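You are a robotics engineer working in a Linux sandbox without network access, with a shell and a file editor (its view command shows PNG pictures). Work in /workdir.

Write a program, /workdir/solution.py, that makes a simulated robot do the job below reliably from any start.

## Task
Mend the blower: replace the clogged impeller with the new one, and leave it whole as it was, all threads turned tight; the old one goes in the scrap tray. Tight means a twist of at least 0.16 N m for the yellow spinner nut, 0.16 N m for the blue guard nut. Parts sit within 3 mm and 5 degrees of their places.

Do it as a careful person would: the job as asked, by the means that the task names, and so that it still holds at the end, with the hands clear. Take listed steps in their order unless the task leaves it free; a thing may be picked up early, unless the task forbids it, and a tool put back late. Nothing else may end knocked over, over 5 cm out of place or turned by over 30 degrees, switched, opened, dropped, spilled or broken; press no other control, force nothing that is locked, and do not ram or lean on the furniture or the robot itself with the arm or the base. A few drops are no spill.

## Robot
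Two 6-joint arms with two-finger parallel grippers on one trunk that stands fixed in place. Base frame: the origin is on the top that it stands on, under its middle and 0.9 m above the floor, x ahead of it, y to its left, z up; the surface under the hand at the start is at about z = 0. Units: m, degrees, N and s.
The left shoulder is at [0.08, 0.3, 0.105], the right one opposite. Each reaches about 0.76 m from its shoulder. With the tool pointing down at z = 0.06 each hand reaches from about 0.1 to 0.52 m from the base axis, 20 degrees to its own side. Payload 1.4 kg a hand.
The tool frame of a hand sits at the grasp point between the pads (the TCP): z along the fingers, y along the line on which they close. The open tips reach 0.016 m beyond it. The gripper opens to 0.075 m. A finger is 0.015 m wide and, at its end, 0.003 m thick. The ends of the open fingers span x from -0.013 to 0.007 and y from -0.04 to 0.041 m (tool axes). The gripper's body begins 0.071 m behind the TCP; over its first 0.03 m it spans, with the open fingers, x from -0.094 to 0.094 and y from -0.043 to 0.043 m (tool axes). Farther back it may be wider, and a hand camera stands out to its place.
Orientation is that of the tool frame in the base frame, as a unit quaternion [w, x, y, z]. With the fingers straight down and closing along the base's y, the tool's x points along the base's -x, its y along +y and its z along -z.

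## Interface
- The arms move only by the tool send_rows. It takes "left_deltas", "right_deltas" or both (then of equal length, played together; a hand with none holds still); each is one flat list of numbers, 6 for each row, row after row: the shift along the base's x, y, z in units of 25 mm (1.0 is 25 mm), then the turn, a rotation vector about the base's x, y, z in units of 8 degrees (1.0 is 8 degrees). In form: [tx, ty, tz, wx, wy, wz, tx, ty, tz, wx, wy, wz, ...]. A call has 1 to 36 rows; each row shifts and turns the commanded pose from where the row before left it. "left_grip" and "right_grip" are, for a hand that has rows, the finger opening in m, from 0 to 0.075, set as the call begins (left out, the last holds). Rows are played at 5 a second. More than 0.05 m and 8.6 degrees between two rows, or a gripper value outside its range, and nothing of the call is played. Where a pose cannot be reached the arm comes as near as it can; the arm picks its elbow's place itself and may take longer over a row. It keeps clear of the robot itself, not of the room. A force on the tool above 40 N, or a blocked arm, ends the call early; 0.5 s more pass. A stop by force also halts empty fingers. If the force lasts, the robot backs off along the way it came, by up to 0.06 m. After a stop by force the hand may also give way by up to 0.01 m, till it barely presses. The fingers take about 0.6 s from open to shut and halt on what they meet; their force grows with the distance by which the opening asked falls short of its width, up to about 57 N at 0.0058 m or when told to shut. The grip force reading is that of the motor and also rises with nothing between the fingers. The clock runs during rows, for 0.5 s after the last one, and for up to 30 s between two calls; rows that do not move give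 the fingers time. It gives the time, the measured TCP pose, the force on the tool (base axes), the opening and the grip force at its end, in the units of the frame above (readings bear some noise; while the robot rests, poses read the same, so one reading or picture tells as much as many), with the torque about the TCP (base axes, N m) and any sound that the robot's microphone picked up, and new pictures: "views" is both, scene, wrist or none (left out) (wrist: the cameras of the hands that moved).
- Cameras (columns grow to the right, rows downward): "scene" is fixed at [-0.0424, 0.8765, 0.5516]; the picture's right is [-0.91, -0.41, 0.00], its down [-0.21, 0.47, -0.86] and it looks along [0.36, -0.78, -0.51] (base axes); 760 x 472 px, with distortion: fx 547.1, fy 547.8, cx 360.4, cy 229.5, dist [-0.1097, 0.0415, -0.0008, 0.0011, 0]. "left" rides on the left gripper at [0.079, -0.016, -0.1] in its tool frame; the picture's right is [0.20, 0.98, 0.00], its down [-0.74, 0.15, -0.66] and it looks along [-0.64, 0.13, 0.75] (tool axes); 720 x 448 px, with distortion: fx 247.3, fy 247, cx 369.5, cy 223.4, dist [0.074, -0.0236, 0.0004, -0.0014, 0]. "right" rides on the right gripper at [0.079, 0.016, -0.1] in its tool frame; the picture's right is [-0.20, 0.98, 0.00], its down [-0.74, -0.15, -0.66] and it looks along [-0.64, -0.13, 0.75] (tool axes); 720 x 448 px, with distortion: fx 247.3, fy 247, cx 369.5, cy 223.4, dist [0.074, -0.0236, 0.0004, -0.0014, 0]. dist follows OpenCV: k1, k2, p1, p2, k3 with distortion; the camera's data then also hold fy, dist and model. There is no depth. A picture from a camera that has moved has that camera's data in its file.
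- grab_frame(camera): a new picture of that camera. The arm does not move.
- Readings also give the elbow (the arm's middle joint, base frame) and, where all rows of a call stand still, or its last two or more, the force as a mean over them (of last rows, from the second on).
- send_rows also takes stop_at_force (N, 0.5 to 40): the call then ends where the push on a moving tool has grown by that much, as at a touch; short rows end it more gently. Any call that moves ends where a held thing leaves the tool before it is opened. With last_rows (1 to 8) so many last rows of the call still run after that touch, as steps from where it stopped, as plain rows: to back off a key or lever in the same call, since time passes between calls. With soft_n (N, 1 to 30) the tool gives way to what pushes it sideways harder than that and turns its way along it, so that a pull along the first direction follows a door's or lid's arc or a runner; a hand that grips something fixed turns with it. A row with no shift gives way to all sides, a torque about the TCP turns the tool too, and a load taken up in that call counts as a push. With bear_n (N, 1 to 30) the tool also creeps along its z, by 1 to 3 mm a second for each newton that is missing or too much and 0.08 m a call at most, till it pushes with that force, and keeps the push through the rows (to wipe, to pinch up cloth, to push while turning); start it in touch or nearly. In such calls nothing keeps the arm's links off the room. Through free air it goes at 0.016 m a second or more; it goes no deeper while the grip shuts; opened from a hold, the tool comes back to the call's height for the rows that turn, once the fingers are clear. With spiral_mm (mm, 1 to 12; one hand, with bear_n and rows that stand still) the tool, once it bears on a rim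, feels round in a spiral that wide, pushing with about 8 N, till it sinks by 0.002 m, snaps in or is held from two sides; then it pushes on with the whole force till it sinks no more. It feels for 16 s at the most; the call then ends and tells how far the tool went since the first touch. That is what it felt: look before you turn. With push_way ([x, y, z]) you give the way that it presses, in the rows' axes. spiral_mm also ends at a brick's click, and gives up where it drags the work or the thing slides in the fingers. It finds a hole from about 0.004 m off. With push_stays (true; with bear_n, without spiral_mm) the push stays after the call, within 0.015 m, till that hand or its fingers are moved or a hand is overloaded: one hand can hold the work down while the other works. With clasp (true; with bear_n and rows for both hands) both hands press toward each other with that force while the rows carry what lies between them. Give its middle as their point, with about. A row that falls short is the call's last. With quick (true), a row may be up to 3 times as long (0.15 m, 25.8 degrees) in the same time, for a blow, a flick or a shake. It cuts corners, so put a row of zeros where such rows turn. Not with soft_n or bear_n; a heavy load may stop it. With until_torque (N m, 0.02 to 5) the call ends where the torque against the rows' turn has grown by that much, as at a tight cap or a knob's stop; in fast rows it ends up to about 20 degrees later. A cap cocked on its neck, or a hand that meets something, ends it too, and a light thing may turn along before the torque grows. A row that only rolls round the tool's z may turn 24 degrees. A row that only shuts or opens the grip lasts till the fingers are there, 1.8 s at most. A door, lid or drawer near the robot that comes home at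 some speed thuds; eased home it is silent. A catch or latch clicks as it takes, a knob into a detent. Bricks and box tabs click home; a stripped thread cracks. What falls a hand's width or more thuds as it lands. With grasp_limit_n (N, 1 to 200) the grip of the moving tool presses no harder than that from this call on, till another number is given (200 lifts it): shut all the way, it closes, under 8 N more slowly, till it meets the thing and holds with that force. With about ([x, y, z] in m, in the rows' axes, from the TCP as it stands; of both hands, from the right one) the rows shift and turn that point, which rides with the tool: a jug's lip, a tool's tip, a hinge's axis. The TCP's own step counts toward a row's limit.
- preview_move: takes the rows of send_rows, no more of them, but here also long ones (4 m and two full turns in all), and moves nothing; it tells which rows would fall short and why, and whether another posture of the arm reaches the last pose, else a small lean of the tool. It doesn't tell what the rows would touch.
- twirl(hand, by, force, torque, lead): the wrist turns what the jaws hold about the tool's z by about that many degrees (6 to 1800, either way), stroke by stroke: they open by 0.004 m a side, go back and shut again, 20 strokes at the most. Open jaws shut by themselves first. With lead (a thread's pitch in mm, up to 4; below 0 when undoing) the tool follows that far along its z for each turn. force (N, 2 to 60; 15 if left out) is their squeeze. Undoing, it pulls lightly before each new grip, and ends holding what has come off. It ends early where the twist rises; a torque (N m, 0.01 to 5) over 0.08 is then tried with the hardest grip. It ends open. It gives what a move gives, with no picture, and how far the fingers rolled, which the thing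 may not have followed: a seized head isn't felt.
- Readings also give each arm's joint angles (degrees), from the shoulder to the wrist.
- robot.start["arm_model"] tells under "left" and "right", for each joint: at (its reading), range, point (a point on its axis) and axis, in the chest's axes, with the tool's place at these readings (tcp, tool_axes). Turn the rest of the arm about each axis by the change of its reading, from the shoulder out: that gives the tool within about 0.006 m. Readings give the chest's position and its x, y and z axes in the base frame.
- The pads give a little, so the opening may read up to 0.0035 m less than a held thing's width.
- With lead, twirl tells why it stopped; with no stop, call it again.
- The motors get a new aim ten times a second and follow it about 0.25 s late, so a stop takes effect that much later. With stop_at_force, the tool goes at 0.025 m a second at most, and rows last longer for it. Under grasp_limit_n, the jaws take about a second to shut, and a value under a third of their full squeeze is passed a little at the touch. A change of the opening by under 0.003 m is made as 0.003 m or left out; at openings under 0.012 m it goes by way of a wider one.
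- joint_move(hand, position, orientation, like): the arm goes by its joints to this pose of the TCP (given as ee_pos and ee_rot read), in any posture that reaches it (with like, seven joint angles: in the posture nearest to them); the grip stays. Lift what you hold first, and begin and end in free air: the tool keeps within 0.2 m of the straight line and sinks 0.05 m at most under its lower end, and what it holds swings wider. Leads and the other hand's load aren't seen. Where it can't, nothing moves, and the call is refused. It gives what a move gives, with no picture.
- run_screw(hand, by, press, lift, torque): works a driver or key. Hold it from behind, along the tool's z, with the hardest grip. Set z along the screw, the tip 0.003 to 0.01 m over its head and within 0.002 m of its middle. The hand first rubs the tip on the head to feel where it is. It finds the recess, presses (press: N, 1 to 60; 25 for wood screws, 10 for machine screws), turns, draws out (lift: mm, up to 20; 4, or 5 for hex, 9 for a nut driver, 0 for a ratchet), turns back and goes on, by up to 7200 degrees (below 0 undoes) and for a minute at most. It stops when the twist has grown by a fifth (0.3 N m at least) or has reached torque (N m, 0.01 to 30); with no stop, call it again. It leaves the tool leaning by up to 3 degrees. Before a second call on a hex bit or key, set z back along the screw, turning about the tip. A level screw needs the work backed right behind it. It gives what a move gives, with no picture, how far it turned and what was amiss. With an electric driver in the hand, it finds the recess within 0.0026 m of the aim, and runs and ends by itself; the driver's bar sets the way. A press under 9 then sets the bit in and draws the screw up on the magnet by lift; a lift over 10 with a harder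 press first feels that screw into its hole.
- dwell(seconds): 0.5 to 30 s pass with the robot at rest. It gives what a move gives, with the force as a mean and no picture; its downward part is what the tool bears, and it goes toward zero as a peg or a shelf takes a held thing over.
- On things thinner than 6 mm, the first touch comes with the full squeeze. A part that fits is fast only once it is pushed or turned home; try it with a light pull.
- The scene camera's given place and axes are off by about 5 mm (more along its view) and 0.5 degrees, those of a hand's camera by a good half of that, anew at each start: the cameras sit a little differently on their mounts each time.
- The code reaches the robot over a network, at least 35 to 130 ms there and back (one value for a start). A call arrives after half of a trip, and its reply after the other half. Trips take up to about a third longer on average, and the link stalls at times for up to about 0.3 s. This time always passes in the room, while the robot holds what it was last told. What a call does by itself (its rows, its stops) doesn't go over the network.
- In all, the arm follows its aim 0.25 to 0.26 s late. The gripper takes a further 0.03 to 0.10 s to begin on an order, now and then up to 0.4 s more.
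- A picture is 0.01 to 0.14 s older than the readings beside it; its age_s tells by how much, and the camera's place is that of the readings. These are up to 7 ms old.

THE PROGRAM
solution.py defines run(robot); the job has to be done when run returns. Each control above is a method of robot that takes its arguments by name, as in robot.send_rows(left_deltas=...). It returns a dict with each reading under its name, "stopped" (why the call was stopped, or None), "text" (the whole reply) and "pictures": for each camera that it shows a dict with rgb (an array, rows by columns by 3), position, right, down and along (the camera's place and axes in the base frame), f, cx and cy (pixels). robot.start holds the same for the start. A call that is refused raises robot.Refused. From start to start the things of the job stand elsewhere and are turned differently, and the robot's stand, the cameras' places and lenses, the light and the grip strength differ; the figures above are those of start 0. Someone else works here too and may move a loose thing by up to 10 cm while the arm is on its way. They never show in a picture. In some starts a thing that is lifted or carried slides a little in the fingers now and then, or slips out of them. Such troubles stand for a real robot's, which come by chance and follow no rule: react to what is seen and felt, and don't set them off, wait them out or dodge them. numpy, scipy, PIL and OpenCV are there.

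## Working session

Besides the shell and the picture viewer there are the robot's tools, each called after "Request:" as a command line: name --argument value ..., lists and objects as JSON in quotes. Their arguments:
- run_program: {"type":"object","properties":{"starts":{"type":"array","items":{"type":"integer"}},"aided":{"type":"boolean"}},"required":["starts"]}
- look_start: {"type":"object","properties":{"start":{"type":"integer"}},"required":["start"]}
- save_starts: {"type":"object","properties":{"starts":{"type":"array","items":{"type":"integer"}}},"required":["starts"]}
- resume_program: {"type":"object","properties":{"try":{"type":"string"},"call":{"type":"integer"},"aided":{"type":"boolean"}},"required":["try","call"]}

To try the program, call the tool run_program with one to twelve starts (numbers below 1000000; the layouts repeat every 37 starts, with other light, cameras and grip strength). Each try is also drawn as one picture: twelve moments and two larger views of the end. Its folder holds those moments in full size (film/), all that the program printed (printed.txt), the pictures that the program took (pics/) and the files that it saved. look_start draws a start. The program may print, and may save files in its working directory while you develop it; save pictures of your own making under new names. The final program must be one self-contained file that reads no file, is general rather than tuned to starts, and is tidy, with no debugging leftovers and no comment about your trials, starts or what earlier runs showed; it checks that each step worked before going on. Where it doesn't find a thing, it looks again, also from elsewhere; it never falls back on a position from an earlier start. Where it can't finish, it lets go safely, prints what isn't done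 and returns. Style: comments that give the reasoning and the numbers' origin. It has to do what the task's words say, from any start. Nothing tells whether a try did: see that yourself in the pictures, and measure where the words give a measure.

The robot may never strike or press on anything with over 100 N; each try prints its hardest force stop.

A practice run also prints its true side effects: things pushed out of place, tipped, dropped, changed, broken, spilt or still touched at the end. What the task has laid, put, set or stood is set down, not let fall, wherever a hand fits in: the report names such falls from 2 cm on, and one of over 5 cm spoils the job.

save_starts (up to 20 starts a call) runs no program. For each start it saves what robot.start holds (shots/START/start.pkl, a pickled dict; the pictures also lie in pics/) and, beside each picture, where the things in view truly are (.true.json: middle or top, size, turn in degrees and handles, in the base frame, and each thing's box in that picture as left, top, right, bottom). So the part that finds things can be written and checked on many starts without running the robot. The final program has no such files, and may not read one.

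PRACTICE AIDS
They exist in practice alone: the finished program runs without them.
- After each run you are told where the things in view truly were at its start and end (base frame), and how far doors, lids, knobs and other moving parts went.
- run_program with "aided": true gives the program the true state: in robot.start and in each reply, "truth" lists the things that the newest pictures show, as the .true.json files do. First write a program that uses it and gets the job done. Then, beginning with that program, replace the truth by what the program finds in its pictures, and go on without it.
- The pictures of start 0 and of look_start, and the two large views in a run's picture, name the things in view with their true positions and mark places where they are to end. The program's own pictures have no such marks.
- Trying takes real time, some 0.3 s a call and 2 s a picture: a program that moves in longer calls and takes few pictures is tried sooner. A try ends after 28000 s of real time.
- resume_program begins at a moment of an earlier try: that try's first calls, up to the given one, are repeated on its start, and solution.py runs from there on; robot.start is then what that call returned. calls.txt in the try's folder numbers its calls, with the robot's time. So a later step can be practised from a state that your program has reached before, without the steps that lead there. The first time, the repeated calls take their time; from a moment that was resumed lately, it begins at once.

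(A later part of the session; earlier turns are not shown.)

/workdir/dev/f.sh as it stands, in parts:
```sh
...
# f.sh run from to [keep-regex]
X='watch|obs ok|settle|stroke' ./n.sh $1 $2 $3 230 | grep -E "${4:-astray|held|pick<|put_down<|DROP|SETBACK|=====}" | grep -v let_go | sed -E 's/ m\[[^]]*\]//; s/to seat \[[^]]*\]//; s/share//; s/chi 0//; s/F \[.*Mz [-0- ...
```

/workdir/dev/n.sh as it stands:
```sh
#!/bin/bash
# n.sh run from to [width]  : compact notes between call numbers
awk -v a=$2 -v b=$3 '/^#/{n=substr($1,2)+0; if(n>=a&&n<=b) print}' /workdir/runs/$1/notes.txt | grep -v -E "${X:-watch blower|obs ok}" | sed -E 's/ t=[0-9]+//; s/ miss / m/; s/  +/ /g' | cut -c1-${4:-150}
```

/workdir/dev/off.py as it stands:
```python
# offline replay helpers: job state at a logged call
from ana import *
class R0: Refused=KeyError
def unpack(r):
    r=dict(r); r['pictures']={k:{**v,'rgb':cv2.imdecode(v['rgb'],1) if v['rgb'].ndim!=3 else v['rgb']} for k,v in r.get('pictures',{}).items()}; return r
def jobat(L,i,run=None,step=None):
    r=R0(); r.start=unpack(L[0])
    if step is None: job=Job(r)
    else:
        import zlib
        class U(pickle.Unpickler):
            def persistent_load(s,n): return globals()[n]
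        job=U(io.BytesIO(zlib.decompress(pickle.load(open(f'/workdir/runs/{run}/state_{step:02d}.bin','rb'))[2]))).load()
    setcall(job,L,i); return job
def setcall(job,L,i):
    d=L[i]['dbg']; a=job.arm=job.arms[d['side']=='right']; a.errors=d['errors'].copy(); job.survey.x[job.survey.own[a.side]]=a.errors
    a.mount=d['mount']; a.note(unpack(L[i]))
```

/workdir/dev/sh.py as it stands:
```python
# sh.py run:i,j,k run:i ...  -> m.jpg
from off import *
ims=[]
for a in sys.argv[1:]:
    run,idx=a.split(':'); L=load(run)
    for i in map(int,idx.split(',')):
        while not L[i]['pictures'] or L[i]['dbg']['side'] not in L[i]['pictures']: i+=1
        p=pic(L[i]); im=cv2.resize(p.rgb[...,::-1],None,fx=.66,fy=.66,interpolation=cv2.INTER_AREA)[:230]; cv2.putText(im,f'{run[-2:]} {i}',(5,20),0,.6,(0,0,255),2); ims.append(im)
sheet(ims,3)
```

Request:
run_program --starts '[39,42,43,44,46,48,49,50]' --aided true

```text
start 39: the program ran to its end; ended at 480 s after 220 calls; force stops 0; side effects: blower clogged is still touched; picture: runs/031_start39/film.png
truly, at the start (base frame, m): spare hood blower middle [0.31, -0.125, 0.064], turned -111.0 degrees; new impeller middle [0.152, 0.094, 0.026], turned -113.0 degrees; grey inlet guard middle [0.3, -0.121, 0.128], turned -111.0 degrees; yellow spinner nut middle [0.3, -0.121, 0.093], turned -111.0 degrees; blue guard nut middle [0.336, -0.03, 0.129], turned -111.0 degrees; blue guard nut middle [0.264, -0.212, 0.129], turned -111.0 degrees; clogged impeller middle [0.3, -0.121, 0.075], turned -111.0 degrees; scrap tray top [0.354, 0.166, 0.004], turned -74.0 degrees; scrap tray middle [0.354, 0.166, 0.015], turned -74.0 degrees; measuring jug middle [0.6, 0.26, 0.073], turned 110.0 degrees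; dial middle [0.65, -0.35, 0.048], turned to 0.0 degrees (shut 0.0, open 355.0); washing-up liquid middle [0.63, -0.44, 0.113], turned -80.0 degrees; kitchen timer middle [0.65, -0.35, 0.017], turned -90.0 degrees; new grease filter middle [0.34, -0.593, 0.004], its own corners [[0.162, -0.333, 0.005], [0.162, -0.855, 0.005], [0.519, -0.855, 0.005], [0.519, -0.332, 0.005]], 100% lying open; saucepan middle [0.585, -0.02, 0.067], turned -90.0 degrees; new carbon filter middle [0.328, -0.605, 0.002], its own corners [[0.149, -0.345, 0.002], [0.15, -0.867, 0.002], [0.507, -0.867, 0.002], [0.508, -0.344, 0.002]], 100% lying open
truly, at the end (base frame, m): spare hood blower middle [0.31, -0.125, 0.064], turned -111.0 degrees; new impeller middle [0.152, 0.094, 0.026], turned -113.0 degrees; grey inlet guard middle [0.033, -0.589, 0.012], turned 116.0 degrees; yellow spinner nut middle [0.027, -0.72, 0.021], turned -134.0 degrees; blue guard nut middle [0.153, -0.025, 0.008], turned -155.0 degrees; blue guard nut middle [0.404, -0.279, 0.008], turned -134.0 degrees; clogged impeller middle [0.012, -0.74, 0.035], turned -145.0 degrees; scrap tray top [0.354, 0.166, 0.004], turned -74.0 degrees; new carbon filter middle [0.328, -0.605, 0.002], its own corners [[0.149, -0.345, 0.002], [0.15, -0.867, 0.002], [0.507, -0.867, 0.002], [0.508, -0.344, 0.002]], 100% lying open; new grease filter middle [0.34, -0.593, 0.004], its own corners [[0.162, -0.333, 0.005], [0.162, -0.855, 0.005], [0.519, -0.855, 0.005], [0.519, -0.332, 0.005]], 100% lying open
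truly, parts that move: dial turns from 0 (shut) to 355 (open) degrees: 0 at the start, 0 to 0 on the way, 0 at the end
Setback: practice drop yellow nut #178
Setback: the clogged impeller did not come to rest where it should #210
Setback: the clogged impeller did not come to rest where it should #215
Setback: the clogged impeller did not come to rest where it should #220
step 5 ine 2034, in back_off
    if COUNT[JOB[1]] > 3: raise SystemError('enough')
                          ^^^^^^^^^^^^^^^^^^^^^^^^^^^
SystemError: enough

start 42: the program ran to its end; ended at 461 s after 199 calls; force stops 0; side effects: blower spinner is still touched; picture: runs/031_start42/film.png
truly, at the start (base frame, m): spare hood blower middle [0.255, -0.093, 0.064], turned -109.0 degrees; new impeller middle [0.246, 0.205, 0.026], turned 18.0 degrees; grey inlet guard middle [0.245, -0.09, 0.128], turned -109.0 degrees; yellow spinner nut middle [0.245, -0.09, 0.093], turned -109.0 degrees; blue guard nut middle [0.277, 0.003, 0.129], turned -109.0 degrees; blue guard nut middle [0.214, -0.183, 0.129], turned -109.0 degrees; clogged impeller middle [0.245, -0.09, 0.075], turned -109.0 degrees; scrap tray top [0.431, 0.202, 0.004], turned -102.0 degrees; scrap tray middle [0.431, 0.202, 0.015], turned -102.0 degrees; measuring jug middle [0.65, 0.31, 0.073], turned 110.0 degrees; new grease filter middle [0.39, -0.543, 0.004], its own corners [[0.212, -0.283, 0.005], [0.212, -0.805, 0.005], [0.569, -0.805, 0.005], [0.569, -0.282, 0.005]], 100% lying open; new carbon filter middle [0.378, -0.555, 0.002], its own corners [[0.199, -0.295, 0.002], [0.2, -0.817, 0.002], [0.557, -0.817, 0.002], [0.558, -0.294, 0.002]], 100% lying open; washing-up liquid middle [0.68, -0.39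, 0.113], turned -80.0 degrees; dial middle [0.7, -0.3, 0.048], turned to 0.0 degrees (shut 0.0, open 355.0); kitchen timer middle [0.7, -0.3, 0.017], turned -90.0 degrees; saucepan middle [0.635, 0.03, 0.067], turned -90.0 degrees
truly, at the end (base frame, m): spare hood blower middle [0.256, -0.093, 0.064], turned -109.0 degrees; new impeller middle [0.246, 0.205, 0.026], turned 18.0 degrees; grey inlet guard middle [0.095, -0.602, 0.012], turned 118.0 degrees; yellow spinner nut middle [-0.007, -0.114, 0.069], turned 133.0 degrees; blue guard nut middle [0.397, -0.209, 0.008], turned -176.0 degrees; blue guard nut middle [0.445, -0.148, 0.008], turned -63.0 degrees; clogged impeller middle [0.246, -0.09, 0.075], turned -109.0 degrees; scrap tray top [0.431, 0.202, 0.004], turned -102.0 degrees; teaspoon middle [0.05, -0.13, 0.007], turned -86.0 degrees
truly, parts that move: dial turns from 0 (shut) to 355 (open) degrees: 0 at the start, 0 to 0 on the way, 0 at the end
Setback: the way was blocked #190
Setback: the way was blocked #193
Setback: the way was blocked #196
Setback: the way was blocked #199
step 5 ine 2034, in back_off
    if COUNT[JOB[1]] > 3: raise SystemError('enough')
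                          ^^^^^^^^^^^^^^^^^^^^^^^^^^^
SystemError: enough

start 43: the program ran to its end; ended at 1056 s after 380 calls; force stops 0; side effects: blower clogged was dropped, not set down; picture: runs/031_start43/film.png
truly, at the start (base frame, m): spare hood blower middle [0.295, -0.117, 0.064], turned -83.0 degrees; new impeller middle [0.152, 0.16, 0.026], turned -113.0 degrees; grey inlet guard middle [0.285, -0.118, 0.128], turned -83.0 degrees; yellow spinner nut middle [0.285, -0.118, 0.093], turned -83.0 degrees; blue guard nut middle [0.273, -0.021, 0.129], turned -83.0 degrees; blue guard nut middle [0.297, -0.215, 0.129], turned -83.0 degrees; clogged impeller middle [0.285, -0.118, 0.075], turned -83.0 degrees; measuring jug middle [0.6, 0.31, 0.073], turned 110.0 degrees; scrap tray middle [0.354, 0.126, 0.015], turned -98.0 degrees; washing-up liquid middle [0.63, -0.39, 0.113], turned -80.0 degrees; dial middle [0.65, -0.3, 0.048], turned to 0.0 degrees (shut 0.0, open 355.0); kitchen timer middle [0.65, -0.3, 0.017], turned -90.0 degrees; new grease filter middle [0.34, -0.543, 0.004], its own corners [[0.162, -0.283, 0.005], [0.162, -0.805, 0.005], [0.519, -0.805, 0.005], [0.519, -0.282, 0.005]], 100% lying open; saucepan middle [0.585, 0.03, 0.067], turned -90.0 degrees; new carbon filter middle [0.328, -0.555, 0.002], its own corners [[0.149, -0.295, 0.002], [0.15, -0.817, 0.002], [0.507, -0.817, 0.002], [0.508, -0.294, 0.002]], 100% lying open; scrubbing brush middle [0.615, -0.51, 0.042], turned -95.0 degrees
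truly, at the end (base frame, m): spare hood blower middle [0.295, -0.117, 0.064], turned -83.0 degrees; new impeller middle [0.152, 0.16, 0.026], turned -113.0 degrees; grey inlet guard middle [0.039, -0.674, 0.012], turned 145.0 degrees; blue guard nut middle [0.147, -0.01, 0.008], turned -176.0 degrees; blue guard nut middle [0.104, -0.07, 0.008], turned -53.0 degrees; clogged impeller middle [0.285, -0.147, 0.102], turned -85.0 degrees; scrap tray top [0.354, 0.126, 0.004], turned -98.0 degrees; new carbon filter middle [0.328, -0.555, 0.002], its own corners [[0.149, -0.295, 0.002], [0.15, -0.817, 0.002], [0.507, -0.817, 0.002], [0.508, -0.294, 0.002]], 100% lying open; new grease filter middle [0.34, -0.543, 0.004], its own corners [[0.162, -0.283, 0.005], [0.162, -0.805, 0.005], [0.519, -0.805, 0.005], [0.519, -0.282, 0.005]], 100% lying open
truly, parts that move: dial turns from 0 (shut) to 355 (open) degrees: 0 at the start, 0 to 0 on the way, 0 at the end; top drawer unit drawer slides from 0 (shut) to 475 (open) mm: 0 at the start, 0 to 0 on the way, 0 at the end
Setback: practice drop blue nut #63
Setback: practice drop clogged impeller #294
Setback: the clogged impeller is nowhere to be seen #322
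Setback: the clogged impeller is nowhere to be seen #351
Setback: the clogged impeller is nowhere to be seen #380
step 6 ine 2034, in back_off
    if COUNT[JOB[1]] > 3: raise SystemError('enough')
                          ^^^^^^^^^^^^^^^^^^^^^^^^^^^
SystemError: enough

start 44: the program ran to its end; ended at 1672 s after 934 calls; force stops 0; side effects: none; picture: runs/031_start44/film.png
truly, at the start (base frame, m): spare hood blower middle [0.26, 0.133, 0.064], turned -68.0 degrees; new impeller middle [0.203, 0.352, 0.026], turned 85.0 degrees; grey inlet guard middle [0.25, 0.13, 0.128], turned -68.0 degrees; yellow spinner nut middle [0.25, 0.13, 0.093], turned -68.0 degrees; blue guard nut middle [0.213, 0.22, 0.129], turned -68.0 degrees; blue guard nut middle [0.287, 0.039, 0.129], turned -68.0 degrees; clogged impeller middle [0.25, 0.13, 0.075], turned -68.0 degrees; scrap tray top [0.438, 0.393, 0.004], turned -86.0 degrees; new grease filter middle [0.39, -0.293, 0.004], its own corners [[0.212, -0.033, 0.005], [0.212, -0.555, 0.005], [0.569, -0.555, 0.005], [0.569, -0.032, 0.005]], 100% lying open; new carbon filter middle [0.378, -0.305, 0.002], its own corners [[0.199, -0.045, 0.002], [0.2, -0.567, 0.002], [0.557, -0.567, 0.002], [0.558, -0.044, 0.002]], 100% lying open; scrap tray middle [0.438, 0.393, 0.015], turned -86.0 degrees; saucepan middle [0.635, 0.28, 0.067], turned -90.0 degrees; scrubbing brush middle [0.665, -0.26, 0.042], turned -95.0 degrees; sponge middle [0.655, -0.393, 0.016]; washing-up liquid middle [0.68, -0.14, 0.113], turned -80.0 degrees; measuring jug middle [0.65, 0.56, 0.073], turned 110.0 degrees
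truly, at the end (base frame, m): spare hood blower middle [0.259, 0.135, 0.064], turned -68.0 degrees; new impeller middle [0.203, 0.352, 0.026], turned 85.0 degrees; grey inlet guard middle [0.263, 0.519, 0.012], turned 21.0 degrees; yellow spinner nut middle [0.131, 0.588, 0.012], turned -72.0 degrees; blue guard nut middle [0.359, 0.261, 0.008], turned -35.0 degrees; blue guard nut middle [0.306, 0.305, 0.008], turned -88.0 degrees; clogged impeller middle [0.249, 0.131, 0.075], turned -68.0 degrees; scrap tray top [0.438, 0.393, 0.004], turned -86.0 degrees; scrap tray middle [0.438, 0.393, 0.015], turned -86.0 degrees; new carbon filter middle [0.378, -0.305, 0.002], its own corners [[0.199, -0.045, 0.002], [0.2, -0.567, 0.002], [0.557, -0.567, 0.002], [0.558, -0.044, 0.002]], 100% lying open; new grease filter middle [0.39, -0.293, 0.004], its own corners [[0.212, -0.033, 0.005], [0.212, -0.555, 0.005], [0.569, -0.555, 0.005], [0.569, -0.032, 0.005]], 100% lying open
truly, parts that move: dial turns from 0 (shut) to 355 (open) degrees: 0 at the start, 0 to 0 on the way, 0 at the end
Setback: practice drop guard #128
Setback: the yellow nut left the fingers #195
Setback: the yellow nut cannot be put upright #452
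Setback: the yellow nut cannot be put upright #683
Setback: the yellow nut cannot be put upright #934
step 5 ine 2034, in back_off
    if COUNT[JOB[1]] > 3: raise SystemError('enough')
                          ^^^^^^^^^^^^^^^^^^^^^^^^^^^
SystemError: enough

start 46: the program ran to its end; ended at 1373 s after 763 calls; force stops 0; side effects: none; picture: runs/031_start46/film.png
truly, at the start (base frame, m): spare hood blower middle [0.389, 0.156, 0.064], turned -111.0 degrees; new impeller middle [0.202, 0.432, 0.026], turned 168.0 degrees; grey inlet guard middle [0.38, 0.159, 0.128], turned -111.0 degrees; yellow spinner nut middle [0.38, 0.159, 0.093], turned -111.0 degrees; blue guard nut middle [0.415, 0.251, 0.129], turned -111.0 degrees; blue guard nut middle [0.344, 0.068, 0.129], turned -111.0 degrees; clogged impeller middle [0.38, 0.159, 0.075], turned -111.0 degrees; scrap tray top [0.417, 0.443, 0.004], turned -91.0 degrees; new grease filter middle [0.39, -0.293, 0.004], its own corners [[0.212, -0.033, 0.005], [0.212, -0.555, 0.005], [0.569, -0.555, 0.005], [0.569, -0.032, 0.005]], 100% lying open; new carbon filter middle [0.378, -0.305, 0.002], its own corners [[0.199, -0.045, 0.002], [0.2, -0.567, 0.002], [0.557, -0.567, 0.002], [0.558, -0.044, 0.002]], 100% lying open; scrap tray middle [0.417, 0.443, 0.015], turned -91.0 degrees; scrubbing brush middle [0.665, -0.26, 0.042], turned -95.0 degrees; sponge middle [0.655, -0.393, 0.016]; washing-up liquid middle [0.68, -0.14, 0.113], turned -80.0 degrees; saucepan middle [0.635, 0.28, 0.067], turned -90.0 degrees; teaspoon middle [0.05, 0.12, 0.007], turned -86.0 degrees
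truly, at the end (base frame, m): spare hood blower middle [0.39, 0.155, 0.064], turned -112.0 degrees; new impeller middle [0.38, 0.159, 0.075], turned 61.0 degrees; grey inlet guard middle [0.38, 0.159, 0.128], turned -113.0 degrees; yellow spinner nut middle [0.38, 0.159, 0.093], turned -106.0 degrees; blue guard nut middle [0.417, 0.249, 0.129], turned 173.0 degrees; blue guard nut middle [0.343, 0.068, 0.129], turned -71.0 degrees; clogged impeller middle [0.414, 0.442, 0.03], turned -65.0 degrees; scrap tray top [0.417, 0.443, 0.004], turned -91.0 degrees; scrap tray middle [0.417, 0.443, 0.015], turned -91.0 degrees; new carbon filter middle [0.378, -0.305, 0.002], its own corners [[0.199, -0.045, 0.002], [0.2, -0.567, 0.002], [0.557, -0.567, 0.002], [0.558, -0.044, 0.002]], 100% lying open; new grease filter middle [0.39, -0.293, 0.004], its own corners [[0.212, -0.033, 0.005], [0.212, -0.555, 0.005], [0.569, -0.555, 0.005], [0.569, -0.032, 0.005]], 100% lying open
truly, parts that move: dial turns from 0 (shut) to 355 (open) degrees: 0 at the start, 0 to 0 on the way, 0 at the end
Setback: practice drop yellow nut #188
Setback: practice drop guard #466
Setback: practice drop blue nut #535
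Setback: practice drop blue nut #656
ended at step 12 1373.1

start 48: the program ran to its end; ended at 547 s after 260 calls; force stops 0; side effects: blower clogged is still touched; picture: runs/031_start48/film.png
truly, at the start (base frame, m): spare hood blower middle [0.335, -0.101, 0.064], turned -48.0 degrees; new impeller middle [0.151, 0.14, 0.026], turned -127.0 degrees; grey inlet guard middle [0.328, -0.108, 0.128], turned -48.0 degrees; yellow spinner nut middle [0.328, -0.108, 0.093], turned -48.0 degrees; blue guard nut middle [0.262, -0.035, 0.129], turned -48.0 degrees; blue guard nut middle [0.393, -0.181, 0.129], turned -48.0 degrees; clogged impeller middle [0.328, -0.108, 0.075], turned -48.0 degrees; scrap tray top [0.364, 0.201, 0.004], turned -96.0 degrees; scrap tray middle [0.364, 0.201, 0.015], turned -96.0 degrees; measuring jug middle [0.6, 0.31, 0.073], turned 110.0 degrees; washing-up liquid middle [0.63, -0.39, 0.113], turned -80.0 degrees; dial middle [0.65, -0.3, 0.048], turned to 0.0 degrees (shut 0.0, open 355.0); kitchen timer middle [0.65, -0.3, 0.017], turned -90.0 degrees; new grease filter middle [0.34, -0.543, 0.004], its own corners [[0.162, -0.283, 0.005], [0.162, -0.805, 0.005], [0.519, -0.805, 0.005], [0.519, -0.282, 0.005]], 100% lying open; saucepan middle [0.585, 0.03, 0.067], turned -90.0 degrees; new carbon filter middle [0.328, -0.555, 0.002], its own corners [[0.149, -0.295, 0.002], [0.15, -0.817, 0.002], [0.507, -0.817, 0.002], [0.508, -0.294, 0.002]], 100% lying open
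truly, at the end (base frame, m): spare hood blower middle [0.339, -0.1, 0.064], turned -47.0 degrees; new impeller middle [0.151, 0.14, 0.026], turned -127.0 degrees; grey inlet guard middle [0.119, -0.111, 0.012], turned -29.0 degrees; yellow spinner nut middle [0.263, 0.078, 0.008], turned -37.0 degrees; blue guard nut middle [0.216, 0.023, 0.008], turned -109.0 degrees; blue guard nut middle [0.155, 0.031, 0.008], turned -41.0 degrees; clogged impeller middle [0.371, 0.188, 0.08], turned -24.0 degrees; scrap tray top [0.364, 0.201, 0.004], turned -96.0 degrees; scrap tray middle [0.364, 0.201, 0.015], turned -96.0 degrees; saucepan middle [0.585, 0.03, 0.067], turned -90.0 degrees; measuring jug middle [0.6, 0.31, 0.073], turned 110.0 degrees
truly, parts that move: dial turns from 0 (shut) to 355 (open) degrees: 0 at the start, 0 to 0 on the way, 0 at the end
Setback: the scrap tray cannot be made out #228
Setback: the scrap tray cannot be made out #240
Setback: the scrap tray cannot be made out #250
Setback: the scrap tray cannot be made out #260
step 6 ine 2034, in back_off
    if COUNT[JOB[1]] > 3: raise SystemError('enough')
                          ^^^^^^^^^^^^^^^^^^^^^^^^^^^
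SystemError: enough

start 49: the program ran to its end; ended at 1096 s after 633 calls; force stops 0; side effects: none; picture: runs/031_start49/film.png
truly, at the start (base frame, m): spare hood blower middle [0.263, 0.12, 0.064], turned -68.0 degrees; new impeller middle [0.198, 0.411, 0.026], turned 80.0 degrees; grey inlet guard middle [0.253, 0.116, 0.128], turned -68.0 degrees; yellow spinner nut middle [0.253, 0.116, 0.093], turned -68.0 degrees; blue guard nut middle [0.216, 0.207, 0.129], turned -68.0 degrees; blue guard nut middle [0.29, 0.026, 0.129], turned -68.0 degrees; clogged impeller middle [0.253, 0.116, 0.075], turned -68.0 degrees; scrap tray top [0.42, 0.355, 0.004], turned -89.0 degrees; new grease filter middle [0.39, -0.293, 0.004], its own corners [[0.212, -0.033, 0.005], [0.212, -0.555, 0.005], [0.569, -0.555, 0.005], [0.569, -0.032, 0.005]], 100% lying open; new carbon filter middle [0.378, -0.305, 0.002], its own corners [[0.199, -0.045, 0.002], [0.2, -0.567, 0.002], [0.557, -0.567, 0.002], [0.558, -0.044, 0.002]], 100% lying open; scrap tray middle [0.42, 0.355, 0.015], turned -89.0 degrees; saucepan middle [0.635, 0.28, 0.067], turned -90.0 degrees; scrubbing brush middle [0.665, -0.26, 0.042], turned -95.0 degrees; sponge middle [0.655, -0.393, 0.016]; washing-up liquid middle [0.68, -0.14, 0.113], turned -80.0 degrees; measuring jug middle [0.65, 0.56, 0.073], turned 110.0 degrees
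truly, at the end (base frame, m): spare hood blower middle [0.264, 0.121, 0.064], turned -69.0 degrees; new impeller middle [0.254, 0.117, 0.075], turned -24.0 degrees; grey inlet guard middle [0.253, 0.117, 0.128], turned -25.0 degrees; yellow spinner nut middle [0.254, 0.118, 0.093], turned 125.0 degrees; blue guard nut middle [0.219, 0.209, 0.129], turned 30.0 degrees; blue guard nut middle [0.405, 0.198, 0.008], turned -60.0 degrees; clogged impeller middle [0.416, 0.354, 0.03], turned -35.0 degrees; scrap tray top [0.42, 0.355, 0.004], turned -89.0 degrees; scrap tray middle [0.42, 0.355, 0.015], turned -89.0 degrees; saucepan middle [0.635, 0.28, 0.067], turned -90.0 degrees; top drawer unit drawer middle [0.157, -0.477, -0.122], slid to 0.0 (shut 0.0, open 0.475); teaspoon middle [0.05, 0.12, 0.007], turned -86.0 degrees; dial middle [0.7, -0.05, 0.048], turned to 0.0 degrees (shut 0.0, open 355.0); kitchen timer middle [0.7, -0.05, 0.017], turned -90.0 degrees; new carbon filter middle [0.378, -0.305, 0.002], its own corners [[0.199, -0.045, 0.002], [0.2, -0.567, 0.002], [0.557, -0.567, 0.002], [0.558, -0.044, 0.002]], 100% lying open; new grease filter middle [0.39, -0.293, 0.004], its own corners [[0.212, -0.033, 0.005], [0.212, -0.555, 0.005], [0.569, -0.555, 0.005], [0.569, -0.032, 0.005]], 100% lying open
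truly, parts that move: top drawer unit drawer slides from 0 (shut) to 475 (open) mm: 0 at the start, 0 to 0 on the way, 0 at the end; dial turns from 0 (shut) to 355 (open) degrees: 0 at the start, 0 to 0 on the way, 0 at the end
Setback: practice drop yellow nut #285
Setback: practice drop guard #395
Setback: practice drop blue nut #541
Setback: there is no way to grip the blue nut #572
Setback: there is no way to grip the blue nut #602
Setback: there is no way to grip the blue nut #633
step 11 ine 2034, in back_off
    if COUNT[JOB[1]] > 3: raise SystemError('enough')
                          ^^^^^^^^^^^^^^^^^^^^^^^^^^^
SystemError: enough

start 50: the program ran to its end; ended at 1174 s after 752 calls; force stops 0; side effects: none; picture: runs/031_start50/film.png
truly, at the start (base frame, m): spare hood blower middle [0.216, 0.116, 0.064], turned -107.0 degrees; new impeller middle [0.239, 0.38, 0.026], turned -171.0 degrees; grey inlet guard middle [0.206, 0.119, 0.128], turned -107.0 degrees; yellow spinner nut middle [0.206, 0.119, 0.093], turned -107.0 degrees; blue guard nut middle [0.236, 0.213, 0.129], turned -107.0 degrees; blue guard nut middle [0.177, 0.026, 0.129], turned -107.0 degrees; clogged impeller middle [0.206, 0.119, 0.075], turned -107.0 degrees; scrap tray top [0.414, 0.467, 0.004], turned -82.0 degrees; new grease filter middle [0.39, -0.293, 0.004], its own corners [[0.212, -0.033, 0.005], [0.212, -0.555, 0.005], [0.569, -0.555, 0.005], [0.569, -0.032, 0.005]], 100% lying open; new carbon filter middle [0.378, -0.305, 0.002], its own corners [[0.199, -0.045, 0.002], [0.2, -0.567, 0.002], [0.557, -0.567, 0.002], [0.558, -0.044, 0.002]], 100% lying open; scrap tray middle [0.414, 0.467, 0.015], turned -82.0 degrees; saucepan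 middle [0.635, 0.28, 0.067], turned -90.0 degrees; scrubbing brush middle [0.665, -0.26, 0.042], turned -95.0 degrees; sponge middle [0.655, -0.393, 0.016]; washing-up liquid middle [0.68, -0.14, 0.113], turned -80.0 degrees; measuring jug middle [0.65, 0.56, 0.073], turned 110.0 degrees
truly, at the end (base frame, m): spare hood blower middle [0.227, 0.118, 0.064], turned -116.0 degrees; new impeller middle [0.218, 0.122, 0.075], turned 102.0 degrees; grey inlet guard middle [0.221, 0.553, 0.012], turned 2.0 degrees; yellow spinner nut middle [0.218, 0.123, 0.093], turned -133.0 degrees; clogged impeller middle [0.409, 0.471, 0.03], turned -32.0 degrees; scrap tray top [0.414, 0.467, 0.004], turned -82.0 degrees; scrap tray middle [0.414, 0.467, 0.015], turned -82.0 degrees; top drawer unit drawer middle [0.157, -0.477, -0.122], slid to 0.0 (shut 0.0, open 0.475); new carbon filter middle [0.378, -0.305, 0.002], its own corners [[0.199, -0.045, 0.002], [0.2, -0.567, 0.002], [0.557, -0.567, 0.002], [0.558, -0.044, 0.002]], 100% lying open; new grease filter middle [0.39, -0.293, 0.004], its own corners [[0.212, -0.033, 0.005], [0.212, -0.555, 0.005], [0.569, -0.555, 0.005], [0.569, -0.032, 0.005]], 100% lying open; measuring jug middle [0.65, 0.56, 0.073], turned 110.0 degrees
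truly, parts that move: top drawer unit drawer slides from 0 (shut) to 475 (open) mm: 0 at the start, 0 to 0 on the way, 0 at the end; dial turns from 0 (shut) to 355 (open) degrees: 0 at the start, 0 to 0 on the way, 0 at the end
Setback: practice drop guard #122
Setback: practice drop new impeller #243
Setback: practice drop guard #394
Setback: the guard does not go on #532
Setback: the guard does not go on #646
Setback: the guard does not go on #752
step 9 ine 2034, in back_off
    if COUNT[JOB[1]] > 3: raise SystemError('enough')
                          ^^^^^^^^^^^^^^^^^^^^^^^^^^^
SystemError: enough
```

```bash
cd /workdir/dev; ./n.sh 031_start42 183 196 260 | sed -E 's/Mz [-0-9.]*//'; echo; ./n.sh 031_start48 0 30 150 | grep -E "spot|====="; ./n.sh 031_start48 218 232 170 | sed -E 's/Mz [-0-9.]*//; s/ m\[[^]]*\]//'; python3 sh.py 031_start42:186,189 031_start48:223,224,225,227
```

```text
#183 stroke<regrip r [243.3 -86.9 104.6] y-70 l0 m[0.7 0.2 0.1 -0.1 -0.2 0.1] F [-0.7 -1.5 -1.2]  w41.4 P 
#184 stroke<unscrew r [241.6 -85.9 105.9] y170 l0 m[-1.3 1.1 0.7 -0.0 0.0 0.1] F [1.2 2.0 0.2]  w24.5 P 
#185 is_free<unscrew r [241.2 -86.1 107.0] y170 l0 m[-1.7 0.9 -0.9 -0.0 0.1 0.1] F [-0.3 0.5 0.3]  w24.5 P 
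#186 is_free<unscrew r [241.0 -87.3 109.2] y170 l0 m[-2.0 -0.3 -0.7 -0.1 0.2 0.1] F [1.0 -0.2 -1.0]  w24.5 P 
#186 is_free True rise 6.66
#187 unscrew<take_off r [241.3 -84.7 120.8] y50 l0 m[-1.4 2.0 -0.4 0.2 -0.1 0.2] F [-0.4 -0.8 -0.2]  w24.5 P 
#187 held share 0.73 n 22 [-0.5 -0.3 -1.2 0.1 -0.2 -0.0] to seat [-2.2 1.4 22.6 -0.1 -0.1 156.8] tilt 0.1 est-truth [-4.5 1.7 -0.4] yaw 50/11 tilt 0
#188 travel<free_spot r [241.6 -82.6 199.2] y50 l15 m[0.2 2.1 -0.8 0.2 -0.2 0.1] F [0.1 0.4 -0.7]  w24.5 
#189 travel<free_spot r [-21.1 -107.9 199.9] y171 l18 m[-2.1 -0.2 -0.1 -0.1 0.3 -0.0] F [-0.4 -1.3 -1.2]  w24.5 P 
#190 travel<park r [-20.9 -108.0 82.8] y172 l3 m[-1.9 -0.4 29.6 3.0 1.5 0.1] F [0.4 -1.2 -1.0]  w24.5 P right hand out of reach, approached as far as the arm can: row 5 (row 5: the arm would meet the robot's body; short by 0.013 m and 2.0 degrees)
#190 !!!!! SETBACK the way was blocked | travel<park<take_off<<lambda><attempt
#191 back_off<back_off r [-20.0 -107.4 198.1] y171 l16 m[0.9 0.7 -1.9 -0.1 0.6 0.3] F [0.5 0.4 -0.5]  w24.5 
#192 travel<free_spot r [-19.2 -109.1 199.9] y171 l18 m[-0.2 -1.4 -0.1 -0.2 0.5 0.2] F [-0.4 0.6 1.2]  w24.5 P 
#193 travel<park r [-19.0 -108.2 78.7] y172 l3 m[-0.0 -0.6 25.5 3.0 1.7 0.0] F [0.0 -0.3 1.5]  w24.5 P right hand out of reach, approached as far as the arm can: row 5 (row 5: the arm would meet the robot's body; short by 0.012 m and 1.0 degrees)
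#193 !!!!! SETBACK the way was blocked | travel<park<take_off<<lambda><attempt
#194 back_off<back_off r [-18.6 -107.6 199.4] y171 l16 m[0.4 0.7 -0.6 -0.5 0.1 0.0] F [1.4 -0.6 -3.2]  w24.5 
#195 travel<free_spot r [-19.7 -108.6 200.1] y171 l17 m[-0.7 -0.9 0.1 -0.5 0.2 0.0] F [0.0 -0.9 -1.5]  w24.5 P 
#196 travel<park r [-19.0 -108.3 82.0] y172 l3 m[-0.0 -0.6 28.8 2.9 1.7 -0.2] F [-0.5 0.0 -0.2]  w24.5 P right hand out of reach, approached as far as the arm can: row 5 (row 5: the arm would meet the robot's body; short by 0.014 m and 2.0 degrees)
#196 !!!!! SETBACK the way was blocked | travel<park<take_off<<lambda><attempt

#0 ===== 0 find the blower
#3 spot blower None 0.00 
#5 spot blower [324.8 -112.4 -46.2] 221.00 est-truth [-3.0 -4.2 -86.9] yaw -46/-48 tilt 0
#11 ===== 1 find the new impeller and the scrap tray
#13 spot new impeller None 0.00 
#13 spot scrap tray None 0.00 
#14 spot new impeller None 0.00 
#14 spot scrap tray None 0.00 
#15 spot new impeller None 0.00 
#15 spot scrap tray None 0.00 
#16 spot new impeller None 0.00 
#16 spot scrap tray [366.0 219.0 80.0] 0.54 est-truth [2.0 18.0 0.0] yaw 80/-96 tilt 0
#17 spot new impeller None 0.00 
#17 spot scrap tray None 0.00 
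#19 spot new impeller [153.1 145.0 -0.0] 93.00 est-truth [2.2 5.0 3.1] yaw -0/-127 tilt 0
#19 spot scrap tray [369.0 222.0 80.0] 0.74 est-truth [5.0 21.0 0.0] yaw 80/-96 tilt 0
#19 ===== 2 take off the first guard nut
#218 travel<scrap_old r [366.7 217.0 198.5] y60 l52 F [-3.2 -5.0 -3.6]  w22.8 
#219 travel<scrap_old r [367.0 217.4 89.8] y59 l40 F [-1.5 -2.3 -1.6]  w22.8 P 
#219 held share 0.81 n 52 [-0.0 -0.7 -0.1 -0.1 -0.0 0.0] to seat [37.8 330.9 12.5 2.3 -16.9 106.0] tilt 14.7 est-truth [-1.0 3.2 8.7] yaw 59/-23 tilt 14
#219 spot scrap tray [375.0 198.0 -0.0] 0.31 est-truth [11.0 -3.0 0.0] yaw -0/-96 tilt 0
#219 watch scrap tray True est-truth [11.0 -3.0 0.0] yaw -0/-96 tilt 0
#220 travel<scrap_old r [366.0 215.1 193.5] y60 l51 F [-0.8 -0.1 -2.0]  w22.8 
#221 travel<scrap_old r [372.4 195.6 195.8] y58 l49 F [-1.0 -3.6 -3.4]  w22.8 
#222 travel<scrap_old r [373.6 194.1 88.0] y58 l37 F [0.7 3.2 0.2]  w22.8 P 
#222 held share 0.80 n 51 [0.0 -0.7 -0.2 -0.2 -0.1 0.0] to seat [43.8 306.3 10.4 1.7 -13.8 104.7] tilt 12.1 est-truth [-0.5 2.6 7.8] yaw 58/-24 tilt 11
#222 spot scrap tray [357.0 210.0 80.0] 0.29 est-truth [-7.0 9.0 0.0] yaw 80/-96 tilt 0
#222 watch scrap tray True est-truth [-7.0 9.0 0.0] yaw 80/-96 tilt 0
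#223 travel<scrap_old r [372.0 192.2 198.0] y58 l49 F [-3.3 -5.7 -3.5]  w22.8 
#224 travel<scrap_old r [355.0 208.2 199.3] y60 l50 F [-2.7 -6.8 -4.1]  w22.8 
#225 travel<scrap_old r [354.6 207.4 88.9] y60 l37 F [0.9 1.8 -1.0]  w22.8 P 
#225 held share 0.75 n 48 [0.1 -0.7 -0.1 -0.3 0.0 0.0] to seat [24.7 319.8 11.3 1.9 -14.3 106.8] tilt 12.4 est-truth [-1.6 3.0 8.7] yaw 60/-22 tilt 11
#225 spot scrap tray [372.0 192.0 10.0] 0.32 est-truth [8.0 -9.0 0.0] yaw 10/-96 tilt 0
#225 watch scrap tray True est-truth [8.0 -9.0 0.0] yaw 10/-96 tilt 0
#226 travel<scrap_old r [350.4 204.9 196.0] y60 l49 F [-0.4 -0.9 -2.6]  w22.8 
#227 travel<scrap_old r [367.9 189.6 196.6] y58 l49 F [-1.3 -2.0 -3.3]  w22.8 
#228 travel<scrap_old r [369.5 190.1 87.9] y58 l37 F [-3.1 -5.1 -2.4]  w22.8 P 
#228 held share 0.75 n 48 [0.1 -0.7 -0.2 -0.3 -0.0 0.1] to seat [39.8 302.3 10.3 1.6 -14.0 104.7] tilt 12.2 est-truth [-1.6 2.7 6.7] yaw 58/-24 tilt 11
#228 spot scrap tray [357.0 207.0 80.0] 0.30 est-truth [-7.0 6.0 0.0] yaw 80/-96 tilt 0
#228 watch scrap tray True est-truth [-7.0 6.0 0.0] yaw 80/-96 tilt 0
#228 !!!!! SETBACK the scrap tray cannot be made out | scrap_old<attempt
#229 back_off<back_off r [367.7 187.8 196.2] y58 l49 F [-0.7 -1.5 -1.1]  w22.8 
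#230 travel<scrap_old r [354.3 203.7 197.5] y60 l50 F [0.6 2.0 1.1]  w22.8 
#231 travel<scrap_old r [355.0 203.4 88.3] y60 l37 F [-0.4 1.2 -0.7]  w22.8 P 
#231 held share 0.77 n 49 [0.0 -0.6 -0.2 -0.3 -0.0 0.0] to seat [25.1 315.8 10.7 1.9 -14.3 106.6] tilt 12.4 est-truth [-1.2 3.0 8.1] yaw 60/-22 tilt 11
#231 spot scrap tray [372.0 192.0 10.0] 0.31 est-truth [8.0 -9.0 0.0] yaw 10/-96 tilt 0
#231 watch scrap tray True est-truth [8.0 -9.0 0.0] yaw 10/-96 tilt 0
#232 travel<scrap_old r [353.6 201.1 195.0] y60 l49 F [-0.9 -0.5 -2.1]  w22.8 
```

View /workdir/dev/m.jpg

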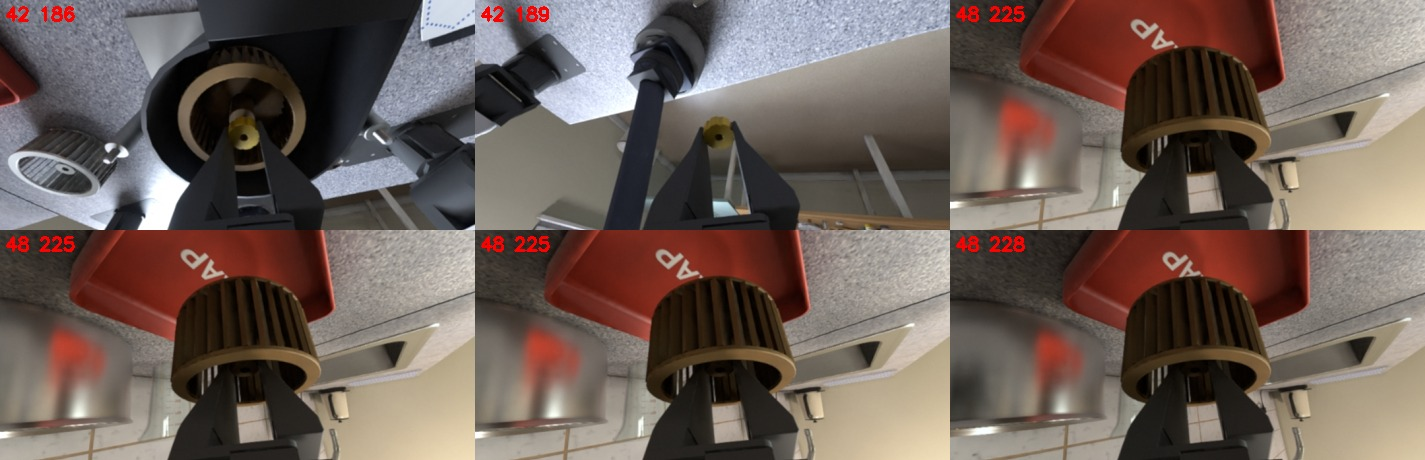

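```bash
cd /workdir/dev; wc -l p1_core.py p2_parts.py p3_arm.py p4_job.py dbg.py; grep -n "^    def \|^def \|^class " p4_job.py
```

```text
   253 p1_core.py
   259 p2_parts.py
   314 p3_arm.py
  1059 p4_job.py
   120 dbg.py
  2005 total
5:class Thing:
6:    def __init__(self, name, model, footprint, colour=None, symmetry=0):
15:class Part(Thing):
18:    def __init__(self, seat, entry, height, width, *thing, **looks):
26:    def lose(self):
30:def hand_points():
51:def grasp(part, lean):
56:def groove_grip(way):
64:def pointing(nut):
69:def levelled(place, z):
73:class Job:
74:    def __init__(self, robot):
98:    def seat(self, part):
101:    def place(self, thing):
104:    def model(self, thing):
112:    def guesses(self, thing, z):
121:    def spot(self, thing):
141:    def likeness(self, nut, z):
150:    def spot_astray(self, part):
176:    def follow(self, part):
191:    def is_it(self, thing, place):
202:    def watch(self, thing):
234:    def lookouts(self, arm):
241:    def rest(self, arm):
244:    def use(self, arm):
249:    def search(self, thing):
263:    def see_held(self):
277:    def is_seated(self, part, place):
285:    def is_scrapped(self, part):
293:    def things(self, but=None):
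296:    def room(self, P, but):
302:    def can(self, T, headroom=.02, clearance=.012):
308:    def yaws(self, place, hold, headroom=.02):
315:    def leans(self, part, *places):
321:    def sweep(self, nut, hold):
333:    def nut_lean(self, nut):
337:    def free_spots(self, part, *holds):
361:    def approach(self, part, choose):
386:    def holding(self, part):
397:    def grip_for(self, part, lean, suits=lambda T: True):
408:    def pick(self, part):
413:    def take(self, part, *how):
419:    def lift(self, part):
435:    def lower(self, bottom, step=.0015):
450:    def let_go(self):
462:    def put_down(self, part, place, floor=0.):
474:    def free_spot(self, part, *holds):
489:    def park(self, part, *holds):
498:    def line_up(self, part, yaw, offset):
522:    def slide_on(self, part, yaw):
544:    def any_grip(self, part):
568:    def creep(self, T, part):
577:    def pick_up(self, part):
601:    def holder(self, part):
610:    def bring_out(self, nut, wheel):
618:    def way_to(self, nut, wheel):
633:    def fish_out(self, nut, wheel):
660:    def roll(self, nut):
675:    def close_views(self, place):
686:    def inspect(self, part):
700:    def retrieve(self, part):
732:    def yaw(self, T, hold):
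737:    def axle(self, nut):
743:    def stroke(self, nut, hold, end, shut=True, rate=22., **options):
757:    def regrip(self, nut, hold, end):
773:    def is_free(self, nut):
796:    def unscrew(self, nut):
817:    def start_thread(self, nut):
847:    def tighten(self, nut, hold, first):
861:    def get_bearings(self):
891:    def look_round(self):
909:    def take_off(self, nut):
915:    def take_guard(self):
923:    def scrap_old(self):
950:    def fit_new(self):
961:    def fit_spinner(self):
965:    def fit_guard(self):
978:    def screw_on(self, nut):
1002:    def steps(self):
1018:    def back_off(self):
1026:    def attempt(self, step):
1041:    def give_up(self):
1052:def run(robot):
```

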